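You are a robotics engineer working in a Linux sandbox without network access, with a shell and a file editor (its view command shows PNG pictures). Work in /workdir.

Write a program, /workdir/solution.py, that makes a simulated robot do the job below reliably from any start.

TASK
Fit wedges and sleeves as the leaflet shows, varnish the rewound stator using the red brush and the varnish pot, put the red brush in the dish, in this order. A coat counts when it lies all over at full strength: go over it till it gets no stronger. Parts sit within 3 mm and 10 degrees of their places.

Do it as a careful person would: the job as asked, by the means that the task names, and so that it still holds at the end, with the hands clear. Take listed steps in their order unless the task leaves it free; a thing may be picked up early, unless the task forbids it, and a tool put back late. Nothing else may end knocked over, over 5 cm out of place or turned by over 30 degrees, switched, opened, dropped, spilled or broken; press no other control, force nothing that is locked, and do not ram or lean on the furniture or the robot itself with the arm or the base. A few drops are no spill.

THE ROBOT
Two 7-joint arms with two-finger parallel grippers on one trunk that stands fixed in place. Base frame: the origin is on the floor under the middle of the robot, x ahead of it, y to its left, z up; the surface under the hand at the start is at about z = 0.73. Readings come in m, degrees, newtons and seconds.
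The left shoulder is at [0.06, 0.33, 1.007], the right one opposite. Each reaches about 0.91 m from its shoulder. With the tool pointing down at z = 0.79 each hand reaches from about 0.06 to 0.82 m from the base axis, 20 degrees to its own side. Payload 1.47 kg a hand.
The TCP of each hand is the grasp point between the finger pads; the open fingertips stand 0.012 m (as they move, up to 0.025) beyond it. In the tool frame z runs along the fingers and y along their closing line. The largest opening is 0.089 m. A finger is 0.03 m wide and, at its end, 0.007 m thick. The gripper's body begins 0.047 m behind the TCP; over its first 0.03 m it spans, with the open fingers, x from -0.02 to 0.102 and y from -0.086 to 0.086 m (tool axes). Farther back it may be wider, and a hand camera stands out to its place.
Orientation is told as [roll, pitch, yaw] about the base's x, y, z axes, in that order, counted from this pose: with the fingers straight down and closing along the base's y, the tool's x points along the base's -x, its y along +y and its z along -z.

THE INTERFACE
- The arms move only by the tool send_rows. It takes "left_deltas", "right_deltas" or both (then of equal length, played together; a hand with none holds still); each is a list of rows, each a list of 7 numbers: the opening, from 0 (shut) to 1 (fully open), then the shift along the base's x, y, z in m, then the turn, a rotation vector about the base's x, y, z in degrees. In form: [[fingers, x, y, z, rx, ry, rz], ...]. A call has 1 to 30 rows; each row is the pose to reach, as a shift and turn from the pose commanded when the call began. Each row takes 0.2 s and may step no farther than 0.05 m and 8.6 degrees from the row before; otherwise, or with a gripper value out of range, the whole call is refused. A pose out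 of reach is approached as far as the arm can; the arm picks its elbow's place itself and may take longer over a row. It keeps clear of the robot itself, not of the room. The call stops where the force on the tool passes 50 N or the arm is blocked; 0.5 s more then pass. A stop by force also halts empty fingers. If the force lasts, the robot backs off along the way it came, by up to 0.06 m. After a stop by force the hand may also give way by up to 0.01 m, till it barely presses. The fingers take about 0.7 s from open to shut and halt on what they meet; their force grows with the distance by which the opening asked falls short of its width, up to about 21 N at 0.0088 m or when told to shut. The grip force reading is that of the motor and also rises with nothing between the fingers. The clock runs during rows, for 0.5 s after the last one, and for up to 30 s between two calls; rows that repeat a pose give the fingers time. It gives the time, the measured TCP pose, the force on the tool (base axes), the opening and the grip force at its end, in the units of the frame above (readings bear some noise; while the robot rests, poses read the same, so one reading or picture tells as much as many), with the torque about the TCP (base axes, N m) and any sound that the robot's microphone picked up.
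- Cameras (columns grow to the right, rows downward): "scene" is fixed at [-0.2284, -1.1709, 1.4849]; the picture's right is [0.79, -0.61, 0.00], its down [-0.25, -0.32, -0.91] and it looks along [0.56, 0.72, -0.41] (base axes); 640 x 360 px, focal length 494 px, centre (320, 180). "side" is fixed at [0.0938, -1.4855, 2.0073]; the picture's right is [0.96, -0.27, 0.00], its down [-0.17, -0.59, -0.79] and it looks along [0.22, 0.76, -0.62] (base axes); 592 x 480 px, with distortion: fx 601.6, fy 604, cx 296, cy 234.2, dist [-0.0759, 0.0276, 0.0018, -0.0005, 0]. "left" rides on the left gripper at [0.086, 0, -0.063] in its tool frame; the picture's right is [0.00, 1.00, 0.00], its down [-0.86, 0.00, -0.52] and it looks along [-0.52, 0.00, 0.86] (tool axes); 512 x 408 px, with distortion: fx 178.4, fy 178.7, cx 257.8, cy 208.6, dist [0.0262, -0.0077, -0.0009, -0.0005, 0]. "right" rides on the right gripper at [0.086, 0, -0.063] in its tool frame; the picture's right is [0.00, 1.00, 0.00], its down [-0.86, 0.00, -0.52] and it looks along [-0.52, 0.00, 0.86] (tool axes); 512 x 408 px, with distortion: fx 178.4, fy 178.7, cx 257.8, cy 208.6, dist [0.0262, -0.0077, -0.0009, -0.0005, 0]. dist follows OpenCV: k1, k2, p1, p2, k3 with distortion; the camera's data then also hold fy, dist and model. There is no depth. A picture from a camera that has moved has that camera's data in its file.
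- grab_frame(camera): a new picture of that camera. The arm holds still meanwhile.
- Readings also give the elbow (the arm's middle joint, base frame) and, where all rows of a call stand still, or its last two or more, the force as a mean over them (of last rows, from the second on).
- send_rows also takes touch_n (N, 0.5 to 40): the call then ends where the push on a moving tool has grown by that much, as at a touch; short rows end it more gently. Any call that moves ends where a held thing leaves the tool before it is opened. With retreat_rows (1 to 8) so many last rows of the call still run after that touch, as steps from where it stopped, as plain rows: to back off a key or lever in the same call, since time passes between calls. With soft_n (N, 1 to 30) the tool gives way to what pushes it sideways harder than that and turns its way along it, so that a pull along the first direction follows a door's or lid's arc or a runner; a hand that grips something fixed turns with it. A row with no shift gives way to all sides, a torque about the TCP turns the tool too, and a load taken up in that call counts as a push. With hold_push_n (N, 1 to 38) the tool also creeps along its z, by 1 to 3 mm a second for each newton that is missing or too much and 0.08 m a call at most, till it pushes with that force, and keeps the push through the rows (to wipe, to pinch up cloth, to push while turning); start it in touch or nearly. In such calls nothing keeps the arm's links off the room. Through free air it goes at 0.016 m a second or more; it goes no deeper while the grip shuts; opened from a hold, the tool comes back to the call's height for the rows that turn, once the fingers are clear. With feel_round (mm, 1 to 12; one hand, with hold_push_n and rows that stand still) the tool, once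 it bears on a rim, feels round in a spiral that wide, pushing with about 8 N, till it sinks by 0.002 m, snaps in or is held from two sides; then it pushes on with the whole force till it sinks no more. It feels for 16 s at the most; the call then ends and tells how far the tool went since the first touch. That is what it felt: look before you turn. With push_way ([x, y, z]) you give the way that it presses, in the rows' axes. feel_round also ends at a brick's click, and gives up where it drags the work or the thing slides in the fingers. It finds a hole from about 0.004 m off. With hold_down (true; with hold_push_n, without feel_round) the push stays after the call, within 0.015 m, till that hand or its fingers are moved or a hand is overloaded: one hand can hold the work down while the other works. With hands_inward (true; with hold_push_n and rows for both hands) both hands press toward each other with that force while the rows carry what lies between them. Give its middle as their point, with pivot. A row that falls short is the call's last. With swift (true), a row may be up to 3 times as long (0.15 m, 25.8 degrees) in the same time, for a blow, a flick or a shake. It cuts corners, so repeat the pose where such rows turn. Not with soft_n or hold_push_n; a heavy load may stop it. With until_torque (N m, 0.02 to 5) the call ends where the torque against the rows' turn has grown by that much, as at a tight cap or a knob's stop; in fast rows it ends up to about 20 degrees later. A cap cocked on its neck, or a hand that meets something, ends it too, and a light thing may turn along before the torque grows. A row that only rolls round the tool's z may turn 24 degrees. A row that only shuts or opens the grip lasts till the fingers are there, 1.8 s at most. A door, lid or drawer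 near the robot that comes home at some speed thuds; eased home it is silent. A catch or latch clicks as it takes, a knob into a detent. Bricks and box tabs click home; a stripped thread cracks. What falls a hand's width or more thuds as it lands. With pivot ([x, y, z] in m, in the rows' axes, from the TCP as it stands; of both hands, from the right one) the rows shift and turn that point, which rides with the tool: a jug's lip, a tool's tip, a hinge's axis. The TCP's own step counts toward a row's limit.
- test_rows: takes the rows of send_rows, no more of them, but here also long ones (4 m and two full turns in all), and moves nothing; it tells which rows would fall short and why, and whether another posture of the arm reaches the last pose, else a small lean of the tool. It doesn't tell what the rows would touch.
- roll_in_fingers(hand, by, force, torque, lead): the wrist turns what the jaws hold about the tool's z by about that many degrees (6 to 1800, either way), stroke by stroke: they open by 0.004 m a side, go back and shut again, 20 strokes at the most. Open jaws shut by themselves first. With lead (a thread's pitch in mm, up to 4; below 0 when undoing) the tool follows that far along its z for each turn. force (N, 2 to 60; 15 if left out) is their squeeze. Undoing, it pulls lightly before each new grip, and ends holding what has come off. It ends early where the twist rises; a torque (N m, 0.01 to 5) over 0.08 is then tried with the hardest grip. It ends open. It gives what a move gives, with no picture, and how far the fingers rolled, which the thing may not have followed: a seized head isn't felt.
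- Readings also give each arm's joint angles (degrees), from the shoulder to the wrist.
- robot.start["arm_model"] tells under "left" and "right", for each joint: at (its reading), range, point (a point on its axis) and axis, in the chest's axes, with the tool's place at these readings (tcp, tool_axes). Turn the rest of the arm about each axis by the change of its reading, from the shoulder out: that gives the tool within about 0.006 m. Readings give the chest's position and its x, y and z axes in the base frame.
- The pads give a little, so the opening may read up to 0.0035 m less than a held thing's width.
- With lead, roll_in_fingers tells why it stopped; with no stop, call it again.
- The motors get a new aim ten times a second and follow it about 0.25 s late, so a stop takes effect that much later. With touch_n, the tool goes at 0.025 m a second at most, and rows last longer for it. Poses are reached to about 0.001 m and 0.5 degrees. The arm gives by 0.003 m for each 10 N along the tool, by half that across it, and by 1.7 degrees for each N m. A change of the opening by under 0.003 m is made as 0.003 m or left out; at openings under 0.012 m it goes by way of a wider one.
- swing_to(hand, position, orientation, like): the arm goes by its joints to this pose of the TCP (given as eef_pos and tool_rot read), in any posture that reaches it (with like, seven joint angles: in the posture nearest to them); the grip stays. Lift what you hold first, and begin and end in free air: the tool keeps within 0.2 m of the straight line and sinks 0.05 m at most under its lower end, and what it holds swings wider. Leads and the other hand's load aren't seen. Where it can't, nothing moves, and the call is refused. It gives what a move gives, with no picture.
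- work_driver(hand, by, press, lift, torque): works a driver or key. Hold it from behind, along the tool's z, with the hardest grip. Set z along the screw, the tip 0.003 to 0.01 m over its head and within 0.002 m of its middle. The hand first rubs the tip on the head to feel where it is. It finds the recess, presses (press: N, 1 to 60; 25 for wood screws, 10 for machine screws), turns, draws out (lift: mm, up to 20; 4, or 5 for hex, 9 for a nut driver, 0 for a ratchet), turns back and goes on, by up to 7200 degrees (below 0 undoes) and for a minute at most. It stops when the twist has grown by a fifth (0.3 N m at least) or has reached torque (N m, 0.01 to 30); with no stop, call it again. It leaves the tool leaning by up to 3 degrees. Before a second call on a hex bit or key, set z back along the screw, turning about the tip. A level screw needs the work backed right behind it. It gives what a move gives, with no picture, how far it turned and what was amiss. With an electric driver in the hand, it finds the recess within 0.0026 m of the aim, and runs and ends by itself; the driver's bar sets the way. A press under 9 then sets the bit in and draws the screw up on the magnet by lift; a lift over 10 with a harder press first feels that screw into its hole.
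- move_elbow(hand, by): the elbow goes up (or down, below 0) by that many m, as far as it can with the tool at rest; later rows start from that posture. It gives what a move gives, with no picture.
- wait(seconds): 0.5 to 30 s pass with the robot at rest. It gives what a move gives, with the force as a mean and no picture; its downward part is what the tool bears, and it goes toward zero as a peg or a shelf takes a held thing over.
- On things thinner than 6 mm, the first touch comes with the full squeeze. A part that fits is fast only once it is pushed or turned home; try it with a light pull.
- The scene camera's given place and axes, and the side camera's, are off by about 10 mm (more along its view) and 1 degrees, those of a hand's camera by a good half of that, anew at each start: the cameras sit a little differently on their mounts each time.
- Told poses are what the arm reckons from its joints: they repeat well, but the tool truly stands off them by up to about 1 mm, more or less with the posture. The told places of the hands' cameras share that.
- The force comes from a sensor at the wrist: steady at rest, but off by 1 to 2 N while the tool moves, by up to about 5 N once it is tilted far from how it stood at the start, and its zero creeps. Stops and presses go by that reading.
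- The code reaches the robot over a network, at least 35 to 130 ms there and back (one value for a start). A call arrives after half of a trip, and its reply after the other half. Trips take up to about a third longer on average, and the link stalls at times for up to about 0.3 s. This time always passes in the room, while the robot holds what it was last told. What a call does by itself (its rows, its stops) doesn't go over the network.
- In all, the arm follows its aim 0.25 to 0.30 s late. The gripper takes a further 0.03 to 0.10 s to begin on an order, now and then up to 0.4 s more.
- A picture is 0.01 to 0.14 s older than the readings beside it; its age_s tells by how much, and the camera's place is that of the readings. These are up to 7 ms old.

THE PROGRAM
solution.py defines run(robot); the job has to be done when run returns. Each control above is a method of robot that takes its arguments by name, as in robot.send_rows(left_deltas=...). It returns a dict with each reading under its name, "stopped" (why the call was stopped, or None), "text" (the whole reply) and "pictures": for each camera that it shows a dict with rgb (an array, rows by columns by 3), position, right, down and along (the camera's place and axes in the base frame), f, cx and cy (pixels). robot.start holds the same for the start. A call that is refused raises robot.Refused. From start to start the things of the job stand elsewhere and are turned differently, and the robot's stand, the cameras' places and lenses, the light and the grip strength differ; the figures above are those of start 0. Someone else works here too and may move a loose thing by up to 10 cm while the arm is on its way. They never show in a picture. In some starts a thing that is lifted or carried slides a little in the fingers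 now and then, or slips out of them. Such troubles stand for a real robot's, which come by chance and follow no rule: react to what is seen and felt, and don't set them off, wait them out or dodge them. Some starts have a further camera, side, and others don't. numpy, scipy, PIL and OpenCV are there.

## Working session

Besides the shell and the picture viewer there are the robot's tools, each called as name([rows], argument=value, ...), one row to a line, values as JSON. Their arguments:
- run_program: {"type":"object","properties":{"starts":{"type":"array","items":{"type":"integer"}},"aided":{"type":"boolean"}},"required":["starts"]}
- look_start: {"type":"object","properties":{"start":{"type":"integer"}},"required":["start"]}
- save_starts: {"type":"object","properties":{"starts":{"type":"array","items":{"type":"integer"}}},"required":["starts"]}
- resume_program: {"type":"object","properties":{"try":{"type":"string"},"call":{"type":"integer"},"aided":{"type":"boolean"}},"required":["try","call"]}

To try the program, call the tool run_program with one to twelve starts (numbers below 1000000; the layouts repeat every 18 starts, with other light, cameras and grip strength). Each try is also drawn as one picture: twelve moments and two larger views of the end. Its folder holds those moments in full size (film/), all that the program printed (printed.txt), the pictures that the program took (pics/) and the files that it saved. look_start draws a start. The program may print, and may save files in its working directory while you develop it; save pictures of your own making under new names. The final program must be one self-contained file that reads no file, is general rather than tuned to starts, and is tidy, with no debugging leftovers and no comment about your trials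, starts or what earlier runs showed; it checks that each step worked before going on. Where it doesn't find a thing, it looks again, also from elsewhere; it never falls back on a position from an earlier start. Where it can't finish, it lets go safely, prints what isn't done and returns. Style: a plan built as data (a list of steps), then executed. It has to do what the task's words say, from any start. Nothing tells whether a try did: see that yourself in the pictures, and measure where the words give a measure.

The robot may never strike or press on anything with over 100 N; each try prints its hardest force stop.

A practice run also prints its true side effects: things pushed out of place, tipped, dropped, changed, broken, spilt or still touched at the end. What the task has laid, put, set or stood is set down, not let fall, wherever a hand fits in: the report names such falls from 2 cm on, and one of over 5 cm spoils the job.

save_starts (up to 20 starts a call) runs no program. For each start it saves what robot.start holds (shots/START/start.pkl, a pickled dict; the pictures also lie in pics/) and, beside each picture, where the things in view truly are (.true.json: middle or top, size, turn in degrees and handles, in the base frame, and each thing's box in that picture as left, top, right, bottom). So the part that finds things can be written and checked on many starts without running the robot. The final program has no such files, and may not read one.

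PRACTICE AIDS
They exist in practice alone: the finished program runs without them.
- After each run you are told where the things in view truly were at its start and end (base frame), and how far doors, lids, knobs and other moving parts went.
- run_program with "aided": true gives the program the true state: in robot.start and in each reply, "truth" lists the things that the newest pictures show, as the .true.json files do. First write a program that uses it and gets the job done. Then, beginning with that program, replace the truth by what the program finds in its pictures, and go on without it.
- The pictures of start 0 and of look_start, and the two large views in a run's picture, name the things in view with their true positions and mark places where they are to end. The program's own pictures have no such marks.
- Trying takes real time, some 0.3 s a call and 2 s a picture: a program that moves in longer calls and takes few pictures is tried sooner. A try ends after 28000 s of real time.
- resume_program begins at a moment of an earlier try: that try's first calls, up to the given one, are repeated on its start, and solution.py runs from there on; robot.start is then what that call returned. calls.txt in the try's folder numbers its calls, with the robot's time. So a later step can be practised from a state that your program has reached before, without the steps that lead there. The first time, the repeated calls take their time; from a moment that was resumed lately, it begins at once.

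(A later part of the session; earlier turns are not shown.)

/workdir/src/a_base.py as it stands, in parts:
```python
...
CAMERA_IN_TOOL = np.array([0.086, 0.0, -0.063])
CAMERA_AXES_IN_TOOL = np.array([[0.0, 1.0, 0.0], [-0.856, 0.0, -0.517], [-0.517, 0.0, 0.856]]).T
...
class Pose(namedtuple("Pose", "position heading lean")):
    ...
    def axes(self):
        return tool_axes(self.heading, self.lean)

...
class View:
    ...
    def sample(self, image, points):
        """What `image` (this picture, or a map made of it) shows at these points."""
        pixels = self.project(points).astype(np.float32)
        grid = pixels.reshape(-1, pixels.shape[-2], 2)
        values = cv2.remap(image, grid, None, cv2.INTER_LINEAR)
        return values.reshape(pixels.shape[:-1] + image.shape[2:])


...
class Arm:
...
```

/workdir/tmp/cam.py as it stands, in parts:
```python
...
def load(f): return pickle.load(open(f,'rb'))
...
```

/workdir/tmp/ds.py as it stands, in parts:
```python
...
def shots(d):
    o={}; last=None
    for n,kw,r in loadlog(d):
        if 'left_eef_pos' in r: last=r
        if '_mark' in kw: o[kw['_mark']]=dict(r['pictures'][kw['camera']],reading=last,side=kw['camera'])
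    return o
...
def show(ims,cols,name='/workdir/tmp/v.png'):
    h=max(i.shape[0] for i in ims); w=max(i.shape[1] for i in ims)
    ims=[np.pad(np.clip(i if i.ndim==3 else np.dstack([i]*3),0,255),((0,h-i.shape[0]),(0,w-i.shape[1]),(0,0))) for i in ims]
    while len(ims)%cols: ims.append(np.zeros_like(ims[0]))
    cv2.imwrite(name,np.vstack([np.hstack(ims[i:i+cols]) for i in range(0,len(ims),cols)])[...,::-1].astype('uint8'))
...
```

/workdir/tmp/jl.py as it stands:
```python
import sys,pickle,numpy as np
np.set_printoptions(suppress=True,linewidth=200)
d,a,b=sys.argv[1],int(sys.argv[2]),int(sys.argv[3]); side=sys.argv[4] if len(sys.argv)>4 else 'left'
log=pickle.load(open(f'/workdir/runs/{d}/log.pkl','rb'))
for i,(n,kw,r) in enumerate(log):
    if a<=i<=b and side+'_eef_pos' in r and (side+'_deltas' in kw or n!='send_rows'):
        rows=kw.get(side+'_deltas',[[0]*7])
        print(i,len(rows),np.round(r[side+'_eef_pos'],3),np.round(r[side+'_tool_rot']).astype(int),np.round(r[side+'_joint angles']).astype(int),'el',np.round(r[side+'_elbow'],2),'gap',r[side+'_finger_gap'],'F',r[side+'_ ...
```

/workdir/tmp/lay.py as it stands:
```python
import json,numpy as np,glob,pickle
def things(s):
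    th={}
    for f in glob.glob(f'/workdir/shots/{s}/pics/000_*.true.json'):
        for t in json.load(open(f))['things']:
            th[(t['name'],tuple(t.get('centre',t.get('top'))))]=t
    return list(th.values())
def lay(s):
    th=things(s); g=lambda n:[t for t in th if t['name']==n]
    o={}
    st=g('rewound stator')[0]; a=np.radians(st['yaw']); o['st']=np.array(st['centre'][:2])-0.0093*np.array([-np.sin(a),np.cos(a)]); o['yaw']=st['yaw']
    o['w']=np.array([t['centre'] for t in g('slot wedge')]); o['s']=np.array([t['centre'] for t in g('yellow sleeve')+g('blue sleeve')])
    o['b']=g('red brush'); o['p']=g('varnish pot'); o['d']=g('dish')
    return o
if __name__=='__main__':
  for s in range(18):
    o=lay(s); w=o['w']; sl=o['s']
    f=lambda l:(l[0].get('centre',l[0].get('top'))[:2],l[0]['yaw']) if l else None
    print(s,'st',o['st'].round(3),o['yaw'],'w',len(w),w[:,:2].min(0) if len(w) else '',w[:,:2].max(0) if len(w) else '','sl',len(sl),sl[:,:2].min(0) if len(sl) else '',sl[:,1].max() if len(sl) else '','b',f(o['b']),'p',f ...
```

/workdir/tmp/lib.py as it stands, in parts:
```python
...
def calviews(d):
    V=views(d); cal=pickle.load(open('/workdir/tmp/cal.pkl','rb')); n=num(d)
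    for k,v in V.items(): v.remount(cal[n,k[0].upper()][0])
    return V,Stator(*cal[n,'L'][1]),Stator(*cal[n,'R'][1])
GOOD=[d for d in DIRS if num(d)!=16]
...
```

```bash
cd /workdir; grep -vE "refit" runs/022_start29/log.txt | cut -c1-150 | head -40; cd tmp; cat > tr.py <<'E'
import sys,pickle,numpy as np
log=pickle.load(open(f'/workdir/runs/{sys.argv[1]}/log.pkl','rb')); name=sys.argv[2]; a,b=int(sys.argv[3]),int(sys.argv[4]); seen=set()
for i,(n,kw,r) in enumerate(log):
    for t in r.get('truth') or []:
        k=(t['name'],tuple(t.get('centre',t.get('top'))),t.get('tilt'),t['yaw'])
        if name in t['name'] and k not in seen and a<=i<=b: print(i,k)
        seen.add(k)
E
python tr.py 022_start29 wedge 255 300; python jl.py 022_start29 284 295
```

```text
27 stator [0.7238 0.0181 0.8188] 193.6 [-4.  -1.1  4.5 -2.7 -6.7 -3. ] [13, 18, 18, 18, 12]
36 rods wedge [0.37, 0.36, 0.28, 0.27, 0.26, 0.22, 0.17, 0.16, 0.14]
36 --- wedge 0 score 0.48
51 tip wedge 0.006 10 [-1.1  1.1 -0.2] true centre off [-0.4  0.8  0.2] tilt 0
56 err [-0.2  0.2  0.6] 41 true centre off [ 0.5 -0.4  0.4] tilt 0
63 --- wedge 2 score 0.36
79 tip wedge 0.003 10 [-2.6  1.5 -0.5] true centre off [-1.6  0.7  0.6] tilt 1
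83 err [0.2 0.3 0.2] -7 true centre off [ 1.3 -0.7  0.4] tilt 1
84 touch -0.9 [ 0.2 -0.1  1.1]
91 tip wedge 0.003 10 [-0.  -0.4 -0. ] true centre off [ 0.5 -1.1  0.9] tilt 0
95 err [ 0.4 -0.1  0.3] -7 true centre off [ 1.3 -0.4  0.3] tilt 0
102 --- wedge 4 score 0.22
119 tip wedge 0.003 30 [-2.   1.3 -1.2] true centre off [-0.8  0.7 -0.1] tilt 0
126 err [0.2 0.  0.2] 32 true centre off [ 0.5 -0.6  0.5] tilt 1
133 --- wedge 6 score 0.01
147 tip wedge 0.006 20 [-0.   0.8 -0. ] true centre off [ 0.8  0.2 -0.1] tilt 0
154 err [-0.2  0.4  0.2] -20 true centre off [0.7 0.4 0.3] tilt 0
161 --- wedge 8 score 0.02
179 tip wedge 0.006 20 [-1.4  1.  -0.5] true centre off [0.1 0.6 0. ] tilt 1
185 err [ 0.2 -0.2  0.5] 18 true centre off [ 2.  -0.8  1. ] tilt 1
192 --- wedge 10 score 0.22
207 tip wedge 0.003 30 [-1.   1.5 -0.6] true centre off [ 0.3  0.6 -0. ] tilt 0
212 err [ 0.1 -0.3 -0.2] -34 true centre off [ 0.8 -0.8  1.1] tilt 0
213 touch -0.6 [ 0.9 -0.6  0.9]
221 tip wedge 0.003 30 [-0.4 -0.1 -0.2] true centre off [ 1.2 -0.9  0.6] tilt 0
229 err [-0.3 -1.1  0.3] -35 true centre off [ 0.6 -0.9  1.1] tilt 1
230 touch -0.6 [ 1.1 -0.6  0.8]
238 tip wedge 0.003 30 [-0.1  0.1 -0. ] true centre off [ 1.4 -1.4  1. ] tilt 0
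243 err [-0.1  0.3 -0.3] -34 true centre off [ 1.6 -1.1  1.1] tilt 0
244 touch -1.6 [ 1.2 -0.7  0.7]
252 tip wedge 0.003 30 [-0.   0.3 -0. ] true centre off [ 1.3 -1.1  1.1] tilt 1
257 err [ 0.5 -0.1  0.3] -34 true centre off [ 1.4 -1.2  0.9] tilt 1
258 touch 0.2 [ 1.2 -0.7  0.9]
266 tip wedge 0.003 30 [ 0.2 -0.3  0.1] true centre off [ 1.4 -1.5  0.6] tilt 1
271 err [-0.2 -0.2 -0.3] -35 true centre off [ 1.  -1.3  1.3] tilt 1
272 touch -0.7 [ 1.2 -0.6  0.9]
280 tip wedge 0.003 30 [-0.5 -0.2 -0.3] true centre off [ 0.8 -1.1  0.2] tilt 1
286 err [ 0.2 -0.3  0.4] -34 true centre off [ 1.2 -0.8  0.8] tilt 1
287 touch 0.6 [ 0.8 -1.  -0.1]
291 --- wedge 12 score 0.29
255 ('slot wedge', (0.77, 0.042, 0.867), 1, 33.0)
256 ('slot wedge', (0.77, 0.042, 0.859), 1, 34.0)
258 ('slot wedge', (0.77, 0.043, 0.851), 0, 34.0)
259 ('slot wedge', (0.769, 0.042, 0.866), 1, 33.0)
260 ('slot wedge', (0.769, 0.042, 0.949), 1, 33.0)
261 ('slot wedge', (0.708, 0.096, 0.948), 1, 33.0)
262 ('slot wedge', (0.647, 0.148, 0.948), 1, 34.0)
263 ('slot wedge', (0.647, 0.147, 0.948), 1, 34.0)
264 ('slot wedge', (0.643, 0.121, 0.948), 1, 33.0)
267 ('slot wedge', (0.706, 0.083, 0.947), 1, 33.0)
268 ('slot wedge', (0.771, 0.046, 0.948), 1, 33.0)
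269 ('slot wedge', (0.77, 0.047, 0.865), 1, 34.0)
270 ('slot wedge', (0.771, 0.046, 0.857), 1, 34.0)
272 ('slot wedge', (0.771, 0.046, 0.851), 0, 34.0)
273 ('slot wedge', (0.77, 0.046, 0.866), 1, 33.0)
274 ('slot wedge', (0.77, 0.047, 0.948), 1, 33.0)
275 ('slot wedge', (0.708, 0.099, 0.948), 1, 34.0)
276 ('slot wedge', (0.647, 0.151, 0.948), 1, 34.0)
278 ('slot wedge', (0.642, 0.122, 0.948), 1, 33.0)
282 ('slot wedge', (0.769, 0.044, 0.948), 1, 34.0)
283 ('slot wedge', (0.768, 0.045, 0.865), 1, 34.0)
284 ('slot wedge', (0.768, 0.044, 0.858), 1, 34.0)
287 ('slot wedge', (0.768, 0.044, 0.85), 1, 33.0)
288 ('slot wedge', (0.768, 0.044, 0.866), 1, 33.0)
289 ('slot wedge', (0.768, 0.044, 0.948), 1, 33.0)
290 ('slot wedge', (0.658, 0.115, 0.948), 1, 33.0)
291 ('slot wedge', (0.659, 0.115, 0.948), 1, 33.0)
293 ('slot wedge', (0.713, 0.17, 0.949), 21, 0.0)
294 ('slot wedge', (0.714, 0.132, 0.753), 133, -6.0)
294 ('slot wedge', (0.728, 0.159, 0.768), 5, 1.0)
295 ('slot wedge', (0.728, 0.159, 0.768), 6, 1.0)
284 3 [0.76  0.058 0.896] [  0  30 124] [ 16  45   2  72  26  42 -56] el [0.3  0.26 1.18] gap 0.0027 F [1.1, -0.6, 0.1] 
285 2 [0.76  0.058 0.896] [  0  30 124] [ 16  45   2  72  26  41 -56] el [0.29 0.26 1.18] gap 0.0027 F [1.4, -0.7, 0.1] 
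286 1 [0.759 0.058 0.896] [  0  30 124] [ 16  45   2  72  26  41 -56] el [0.29 0.26 1.18] gap 0.0027 F [1.3, -0.7, 0.1] 
287 16 [0.76  0.058 0.888] [  0  30 124] [ 16  46   2  72  26  41 -56] el [0.3  0.26 1.17] gap 0.0027 F [0.8, -1.0, -0.1] stopped in row 15 (left hand): the force on the to
288 3 [0.759 0.058 0.904] [  0  30 124] [ 16  44   2  72  26  43 -55] el [0.29 0.26 1.18] gap 0.0027 F [1.2, -0.8, -0.2] 
289 4 [0.759 0.058 0.987] [  0  30 124] [ 16  41   1  65  22  52 -50] el [0.28 0.27 1.19] gap 0.0027 F [1.2, -0.9, 0.5] 
290 1 [0.65  0.129 0.986] [  0  30 124] [ 11  14   3 104  29  42 -61] el [0.18 0.3  1.28] gap 0.0027 F [1.4, -0.8, -0.2] 
292 2 [0.65  0.129 0.986] [  0  30 124] [ 11  14   3 104  29  42 -61] el [0.18 0.3  1.28] gap 0.0027 F [1.2, -0.7, -0.1] 
293 1 [0.713 0.173 0.99 ] [ 0 10 90] [  9  44   2  51   8  84 -80] el [0.3  0.29 1.18] gap 0.0027 F [0.3, -0.5, -0.3] 
294 5 [0.725 0.17  0.84 ] [ 0 10 90] [ 10  49   1  66  10  63 -84] el [0.31 0.28 1.16] gap 0.0187 F [0.7, -0.1, -0.4] 
```

```bash
cd /workdir/tmp; cat > v10.py <<'E'
from lib import *
ims=[]
for d in GOOD[:8]:
    V,st,_=calviews(d)
    for ks in (['lc0','lc1','lc3','lc4','lc5','ls0','ls1'],['rc0','rc2','rc3','rs0','rs1','rs2']):
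        z,y=np.meshgrid(np.arange(0.034,-0.035,-0.0002),np.arange(-0.019,0.019,0.0002),indexing='ij')
        G=np.stack([z*0+0.015,y,z],-1); o=[]
        for k in ks:
            v=V[k]; p,ax=v.told; o.append(v.sample(v.rgb,p+(G-CAMERA_IN_TOOL)@CAMERA_AXES_IN_TOOL@ax.T))
        im=np.max(o,0)**.6*200; im[::4,95]=(0,255,0); im[int((.034-.0245)/.0002),::4]=(0,255,0); ims.append(im)
show(ims,8)
v=V['lc0']; s=shots(d)['lc0']; r=s['reading']
class Rb: start=r
A=Arm(Rb,'left'); print((v.told[0]-A.position)@A.axes, A.axes.T@v.told[1])
E
python v10.py
```

```text
[ 0.08709908 -0.00024793 -0.06375107] [[ 2.54422931e-05 -8.56296150e-01 -5.16485143e-01]
 [ 9.99999810e-01  3.40104594e-04 -5.14609123e-04]
 [ 6.16316781e-04 -5.16485032e-01  8.56295996e-01]]
```

View /workdir/tmp/v.png

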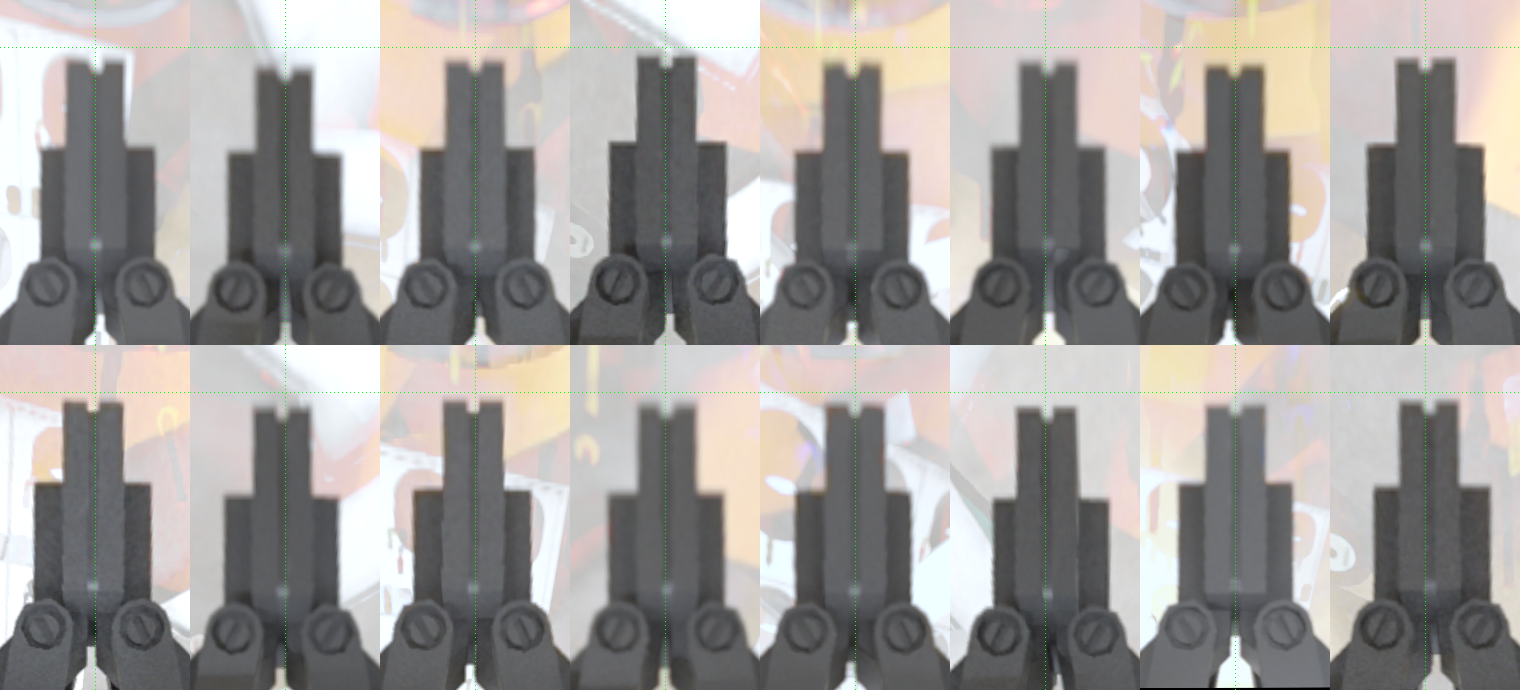

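```bash
cd /workdir; ls; wc -l src/*; cat b.sh
```

```text
__pycache__
b.sh
pics
runs
shots
solution.py
src
start0
tmp
  326 src/a_base.py
  227 src/b_stator.py
  128 src/c_rods.py
   41 src/dev.py
  227 src/e_fit.py
   35 src/x_collect.py
   33 src/x_paint.py
   11 src/x_run1.py
   21 src/x_torque.py
 1049 total
#!/bin/bash
cd /workdir/src; cat [a-w]_*.py $1 dev.py > ../solution.py; python -m py_compile ../solution.py
```

```bash
cd /workdir; cat src/a_base.py
```

```text
"""Wedge, sleeve and varnish a rewound stator.

The left hand fits the wedges and sleeves, the right hand works the brush.
All things are found in the pictures of the two hand cameras.
Lengths are in metres and angles in degrees, in the robot's base frame.
"""
from collections import namedtuple

import cv2
import numpy as np
from numpy.lib.stride_tricks import sliding_window_view
from scipy.optimize import least_squares, linear_sum_assignment
from scipy.spatial.transform import Rotation

# ------------------------------------------------------------------ the robot
SHOULDER = {"left": np.array([0.06, 0.33, 1.007]), "right": np.array([0.06, -0.33, 1.007])}
WRIST_BEHIND, WRIST_ASIDE = 0.247, 0.076    # the wrist's centre, from the TCP
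UPPER_ARM, UPPER_ARM_KINK, FOREARM, FOREARM_KINK = 0.2977, 10.16, 0.3512, 12.75
STRETCH_RANGE = (0.24, 0.632)               # usable distance from shoulder to wrist
FULL_GAP = 0.0887
FINGERTIP, FINGER_HALF = 0.0245, 0.015      # end of the shut fingers beyond the TCP; half their width
CAMERA_IN_TOOL = np.array([0.086, 0.0, -0.063])
CAMERA_AXES_IN_TOOL = np.array([[0.0, 1.0, 0.0], [-0.856, 0.0, -0.517], [-0.517, 0.0, 0.856]]).T
UP = np.array([0.0, 0.0, 1.0])


class Trouble(Exception):
    """A step did not go as planned."""


# ------------------------------------------------------------------- geometry
def wrap(angle):
    return (angle + 180.0) % 360.0 - 180.0


def unit(vector):
    return vector / np.linalg.norm(vector, axis=-1, keepdims=True)


def toward(azimuth):
    """Level unit vector(s) in that direction."""
    a = np.radians(azimuth)
    return np.stack([np.cos(a), np.sin(a), np.zeros_like(a)], -1)


def azimuth_of(vector):
    return np.degrees(np.arctan2(vector[..., 1], vector[..., 0]))


def at_height(point, z):
    return np.array([point[0], point[1], z])


def level_distance(a, b):
    return np.linalg.norm((np.asarray(a) - b)[..., :2], axis=-1)


def tool_axes(heading, lean):
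    """Tool axes (columns) with the camera toward `heading` and the fingers leaning that way."""
    return Rotation.from_euler("ZY", [heading, -lean], degrees=True).as_matrix() * [1, -1, -1]


class Pose(namedtuple("Pose", "position heading lean")):
    """A pose of the TCP in which the fingers close along a level line."""

    @property
    def axes(self):
        return tool_axes(self.heading, self.lean)

    @classmethod
    def putting(cls, in_tool, place, heading, lean):
        """The pose that brings the tool point `in_tool` to `place`."""
        return cls(place - tool_axes(heading, lean) @ in_tool, heading, lean)

    def shifted(self, shift):
        return self._replace(position=self.position + shift)

    def to_base(self, in_tool):
        return self.position + in_tool @ self.axes.T


def gripper_boxes(gap):
    """Low and high corners, in the tool frame, of boxes that hold the gripper."""
    half = gap / 2
    boxes = [[(-FINGER_HALF, -half - 0.008, 0.012), (FINGER_HALF, half + 0.008, FINGERTIP)],
             [(-FINGER_HALF, -half - 0.013, -0.016), (FINGER_HALF, half + 0.013, 0.012)],
             [(-FINGER_HALF, -half - 0.035, -0.03), (FINGER_HALF, half + 0.035, -0.016)],
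             [(-FINGER_HALF, -half / 1.5 - 0.058, -0.047), (FINGER_HALF, half / 1.5 + 0.058, -0.03)],
             [(-0.036, -0.056, -0.25), (0.036, 0.056, -0.047)],
             [(-0.055, -0.02, -0.12), (0.0, 0.02, -0.078)],
             [(0.0, -0.025, -0.10), (0.107, 0.025, -0.063)]]
    return np.moveaxis(np.array(boxes), 1, 0)


def clearance(pose, gap, obstacles):
    """Least distance between the gripper and these points."""
    low, high = gripper_boxes(gap)
    points = ((obstacles - pose.position) @ pose.axes)[:, None]
    return np.linalg.norm(np.maximum(0, np.maximum(low - points, points - high)), axis=-1).min()


def corner(a, b, opposite):
    """The angle between the sides a and b of a triangle."""
    return np.degrees(np.arccos(np.clip((a * a + b * b - opposite ** 2) / (2 * a * b), -1, 1)))


# Distance from shoulder to wrist, the angles of the wrist's three joints, and all seven joints as they read.
Posture = namedtuple("Posture", "stretch bend swivel twist joints")


# ------------------------------------------------------------------- pictures
class View:
    """One picture of a hand camera. Colours are scaled so that the table reads about (1, 1, 1)."""

    def __init__(self, picture, mount, gap, table_colour):
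        self.rgb = (picture["rgb"] / table_colour).astype(np.float32)
        self.matrix = np.array([[picture["f"], 0, picture["cx"]],
                                [0, picture.get("fy", picture["f"]), picture["cy"]], [0, 0, 1]])
        self.distortion = np.array(picture.get("dist", np.zeros(5)), float)
        axes = np.array([picture["right"], picture["down"], picture["along"]]).T
        self.told = np.array(picture["position"]), Rotation.from_matrix(axes).as_matrix()
        self.gap = gap
        self.remount(mount)
        self.clear = self.clear_of_gripper()

    def clear_of_gripper(self):
        """1 where the picture shows the room, 0 where it may show the gripper."""
        clear = np.ones(self.rgb.shape[:2], np.float32)
        position, axes = self.told
        half, end = self.gap / 2, FINGERTIP - 0.0125 * (self.gap / FULL_GAP) ** 2
        for side in (-1, 1):
            inner = side * (half - 0.002) if self.gap > 0.012 else 0.0
            outlines = [[(inner, end + 0.002), (side * (half + 0.010), end + 0.002),
                         (side * (half + 0.017), 0.012), (side * (half + 0.017), -0.02), (inner, -0.02)],
                        [(inner, -0.008), (side * (half + 0.02), -0.008), (side * (half / 1.5 + 0.062), -0.036),
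                         (side * (half / 1.5 + 0.062), -0.05), (0.0, -0.05)],
                        [(0.0, -0.04), (side * 0.1, -0.04), (side * 0.1, -0.06), (0.0, -0.06)]]
            for outline in outlines:
                corners = np.array([(x, y, z) for x in (-0.017, 0.018) for y, z in outline])
                pixels = self.project(position + (corners - CAMERA_IN_TOOL) @ CAMERA_AXES_IN_TOOL @ axes.T)
                cv2.fillConvexPoly(clear, cv2.convexHull(np.round(pixels).astype(np.int32)), 0)
        return cv2.erode(clear, np.ones((7, 7)), borderValue=0)

    def remount(self, mount):
        """`mount`: the camera's shift and turn (radians) from its told place, in its own axes."""
        position, axes = self.told
        self.position = position + axes @ mount[:3]
        self.axes = axes @ Rotation.from_rotvec(mount[3:]).as_matrix()

    def project(self, points):
        local = (points - self.position) @ self.axes
        depth = np.maximum(local[..., 2], 1e-3)
        x, y = np.clip(local[..., 0] / depth, -1.9, 1.9), np.clip(local[..., 1] / depth, -1.9, 1.9)
        k1, k2, p1, p2, k3 = self.distortion
        r2 = x * x + y * y
        radial = 1 + r2 * (k1 + r2 * (k2 + r2 * k3))
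        u = x * radial + 2 * p1 * x * y + p2 * (r2 + 2 * x * x)
        v = y * radial + 2 * p2 * x * y + p1 * (r2 + 2 * y * y)
        return np.stack([u, v], -1) * np.diag(self.matrix)[:2] + self.matrix[:2, 2]

    def ray(self, pixel):
        flat = cv2.undistortPoints(np.array([[pixel]], float), self.matrix, self.distortion)[0, 0]
        return unit(self.axes @ np.append(flat, 1.0))

    def sample(self, image, points):
        """What `image` (this picture, or a map made of it) shows at these points."""
        pixels = self.project(points).astype(np.float32)
        grid = pixels.reshape(-1, pixels.shape[-2], 2)
        values = cv2.remap(image, grid, None, cv2.INTER_LINEAR)
        return values.reshape(pixels.shape[:-1] + image.shape[2:])


# --------------------------------------------------------------------- motion
class Arm:
    ROW_SHIFT, ROW_TURN = 0.045, 8.0

    def __init__(self, robot, side):
        self.robot, self.side = robot, side
        self.mount, self.table_colour = np.zeros(6), np.ones(3)
        self.read(robot.start)
        self.opening = self.gap

    def read(self, reply):
        """Takes over the readings of a reply and returns why the call was stopped, if it was."""
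        turn = Rotation.from_euler("xyz", reply[self.side + "_tool_rot"], degrees=True)
        self.position = np.array(reply[self.side + "_eef_pos"])
        self.axes = turn.as_matrix() * [-1, 1, -1]
        self.force = np.array(reply[self.side + "_force"])
        self.gap = reply[self.side + "_finger_gap"]
        return reply["stopped"]

    @property
    def pose(self):
        lean = np.degrees(np.arctan2(self.axes[2, 0], -self.axes[2, 2]))
        return Pose(self.position, azimuth_of(self.axes[:, 1]) + 90.0, lean)

    def to_base(self, in_tool):
        return self.position + in_tool @ self.axes.T

    def outward(self, point):
        return azimuth_of(point - SHOULDER[self.side])

    def posture(self, pose):
        """How the arm stands at this pose with its elbow up."""
        shoulder, axes = SHOULDER[self.side], pose.axes
        along = axes[:, 2]
        behind = pose.position - WRIST_BEHIND * along - shoulder
        forearm = toward(azimuth_of(behind))
        for _ in range(4):
            across = unit(forearm - (forearm @ along) * along + 1e-9)
            wrist = behind - WRIST_ASIDE * across
            stretch, plane = np.linalg.norm(wrist), azimuth_of(wrist)
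            rise = np.degrees(np.arcsin(wrist[2] / stretch))
            slope = np.radians(rise - corner(stretch, FOREARM, UPPER_ARM) - FOREARM_KINK)
            forearm = np.cos(slope) * toward(plane) + np.sin(slope) * UP
        left = toward(plane + 90.0)
        bend = np.degrees(np.arccos(np.clip(forearm @ along, -1, 1)))
        swivel = np.degrees(np.arctan2(along @ left, along @ np.cross(left, forearm)))
        twist = np.degrees(np.arctan2(across @ axes[:, 1], across @ axes[:, 0]))
        mirror = 1.0 if self.side == "right" else -1.0
        joints = [mirror * plane, 90.0 - rise - corner(stretch, UPPER_ARM, FOREARM) - UPPER_ARM_KINK, 0.0,
                  180.0 - corner(UPPER_ARM, FOREARM, stretch) + UPPER_ARM_KINK + FOREARM_KINK,
                  mirror * swivel, bend, -mirror * twist]
        return Posture(stretch, bend, swivel, twist, np.array(joints))

    def slack(self, pose):
        """How far the pose is from the arm's limits: about 1 where it is easy, below 0 where it is out of bounds."""
        stretch, bend, swivel, twist, _ = self.posture(pose)
        return min((STRETCH_RANGE[1] - stretch) / 0.04, (stretch - STRETCH_RANGE[0]) / 0.06,
                   (bend - 22) / 20, (115 - abs(swivel)) / 30, (150 - abs(twist)) / 30)

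    def within_reach(self, pose):
        """The pose, drawn toward the shoulder as far as needed."""
        while (self.posture(pose).stretch > STRETCH_RANGE[1]
               and level_distance(pose.position, SHOULDER[self.side]) > 0.3):
            pose = pose.shifted(-0.004 * toward(self.outward(pose.position)))
        return pose

    def path(self, start, end, step=ROW_SHIFT, turn_step=ROW_TURN):
        """Poses in even steps from `start` to `end`; the wrist turns the way its joint allows."""
        turn = wrap(end.heading - start.heading)
        turn += 360.0 * np.round((self.posture(end).twist - self.posture(start).twist - turn) / 360.0)
        tilt, shift = end.lean - start.lean, end.position - start.position
        count = int(max(np.linalg.norm(shift) / step, np.hypot(turn, tilt) / turn_step)) + 1
        return [Pose(start.position + t * shift, start.heading + t * turn, start.lean + t * tilt)
                for t in np.arange(1, count + 1) / count]

    def rows(self, poses):
        opening = float(np.clip(self.opening / FULL_GAP, 0, 1))
        return [[opening, *(pose.position - self.position).tolist(),
                 *Rotation.from_matrix(pose.axes @ self.axes.T).as_rotvec(degrees=True).tolist()]
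                for pose in poses]

    def send(self, rows, **options):
        return self.read(self.robot.send_rows(**{self.side + "_deltas": rows}, **options))

    def stay(self, count=2):
        """Holds the pose for some rows, as the fingers go to their opening."""
        return self.send([[float(np.clip(self.opening / FULL_GAP, 0, 1))] + [0.0] * 6] * count)

    def set_fingers(self, opening):
        self.opening = opening
        self.stay(4)

    def move(self, *waypoints, row_shift=ROW_SHIFT):
        """Goes through the waypoints in free air."""
        waypoints = list(waypoints)
        for _ in range(4 * len(waypoints) + 4):
            legs = [self.path(a, b, row_shift) for a, b in zip([self.pose] + waypoints, waypoints)]
            rows = self.rows(sum(legs, []) + waypoints[-1:])
            askew = np.array(self.rows([self.pose])[0][4:])
            if np.linalg.norm(askew) > 0.55:
                count = int(np.linalg.norm(askew) / self.ROW_TURN) + 1
                legs[0] = [self.pose] * count + legs[0]
                rows = [rows[0][:1] + [0.0] * 3 + (askew * (k + 1) / count).tolist() for k in range(count)] + rows
            count = min(30, sum(np.cumprod([abs(row[6]) < 160 for row in rows])))
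            stopped = self.send(rows[:count])
            if stopped:
                raise Trouble(stopped)
            if count == len(rows):
                break
            passed = np.searchsorted(np.cumsum([len(leg) for leg in legs]), count, "right")
            waypoints = waypoints[min(passed, len(waypoints) - 1):]
        last = self.rows(waypoints[-1:])[0]
        if np.linalg.norm(last[1:4]) > 0.006 or np.linalg.norm(last[4:]) > 3:
            raise Trouble(f"the {self.side} arm does not get to its pose")

    def travel(self, *waypoints):
        """Goes far, high over the things, by the joints: so the elbow stays up and off the walls."""
        for waypoint in waypoints:
            for pose in self.path(self.pose, waypoint, 0.14, 50.0):
                pose = self.within_reach(pose)
                orientation = Rotation.from_matrix(pose.axes * [-1, 1, -1]).as_euler("xyz", degrees=True)
                try:
                    stopped = self.read(self.robot.swing_to(
                        hand=self.side, position=pose.position.tolist(), orientation=orientation.tolist(),
                        like=self.posture(pose).joints.tolist()))
                except self.robot.Refused as refusal:
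                    stopped = str(refusal)
                if stopped:
                    raise Trouble(stopped)

    def settle(self, pose, point=np.zeros(3), within=0.0005):
        """Corrects what a move has left, till the tool point `point` stands where the pose has it."""
        for _ in range(3):
            if level_distance(self.position + self.axes @ point, pose.to_base(point)) < within:
                return
            self.move(pose)

    def feel_along(self, shift, force):
        """Goes slowly by `shift`; true if a touch ended that."""
        count = min(30, int(np.linalg.norm(shift) / 0.001) + 1)
        opening = float(np.clip(self.opening / FULL_GAP, 0, 1))
        rows = [[opening, *(shift * (k + 1) / count).tolist(), 0.0, 0.0, 0.0] for k in range(count)]
        return bool(self.send(rows, touch_n=force))

    def look(self):
        picture = self.robot.grab_frame(camera=self.side)["pictures"][self.side]
        return View(picture, self.mount, self.gap, self.table_colour)

    def pose_to_see(self, target, height, twist, lean, slant=12.0):
        """A pose with the camera at `height` and `target` in the part of the picture that the fingers leave free."""
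        heading = self.outward(target) + twist
        camera = at_height(target, height) + (height - target[2]) * np.tan(np.radians(slant - lean)) * toward(heading)
        return self.within_reach(Pose.putting(CAMERA_IN_TOOL, camera, heading, lean))
```

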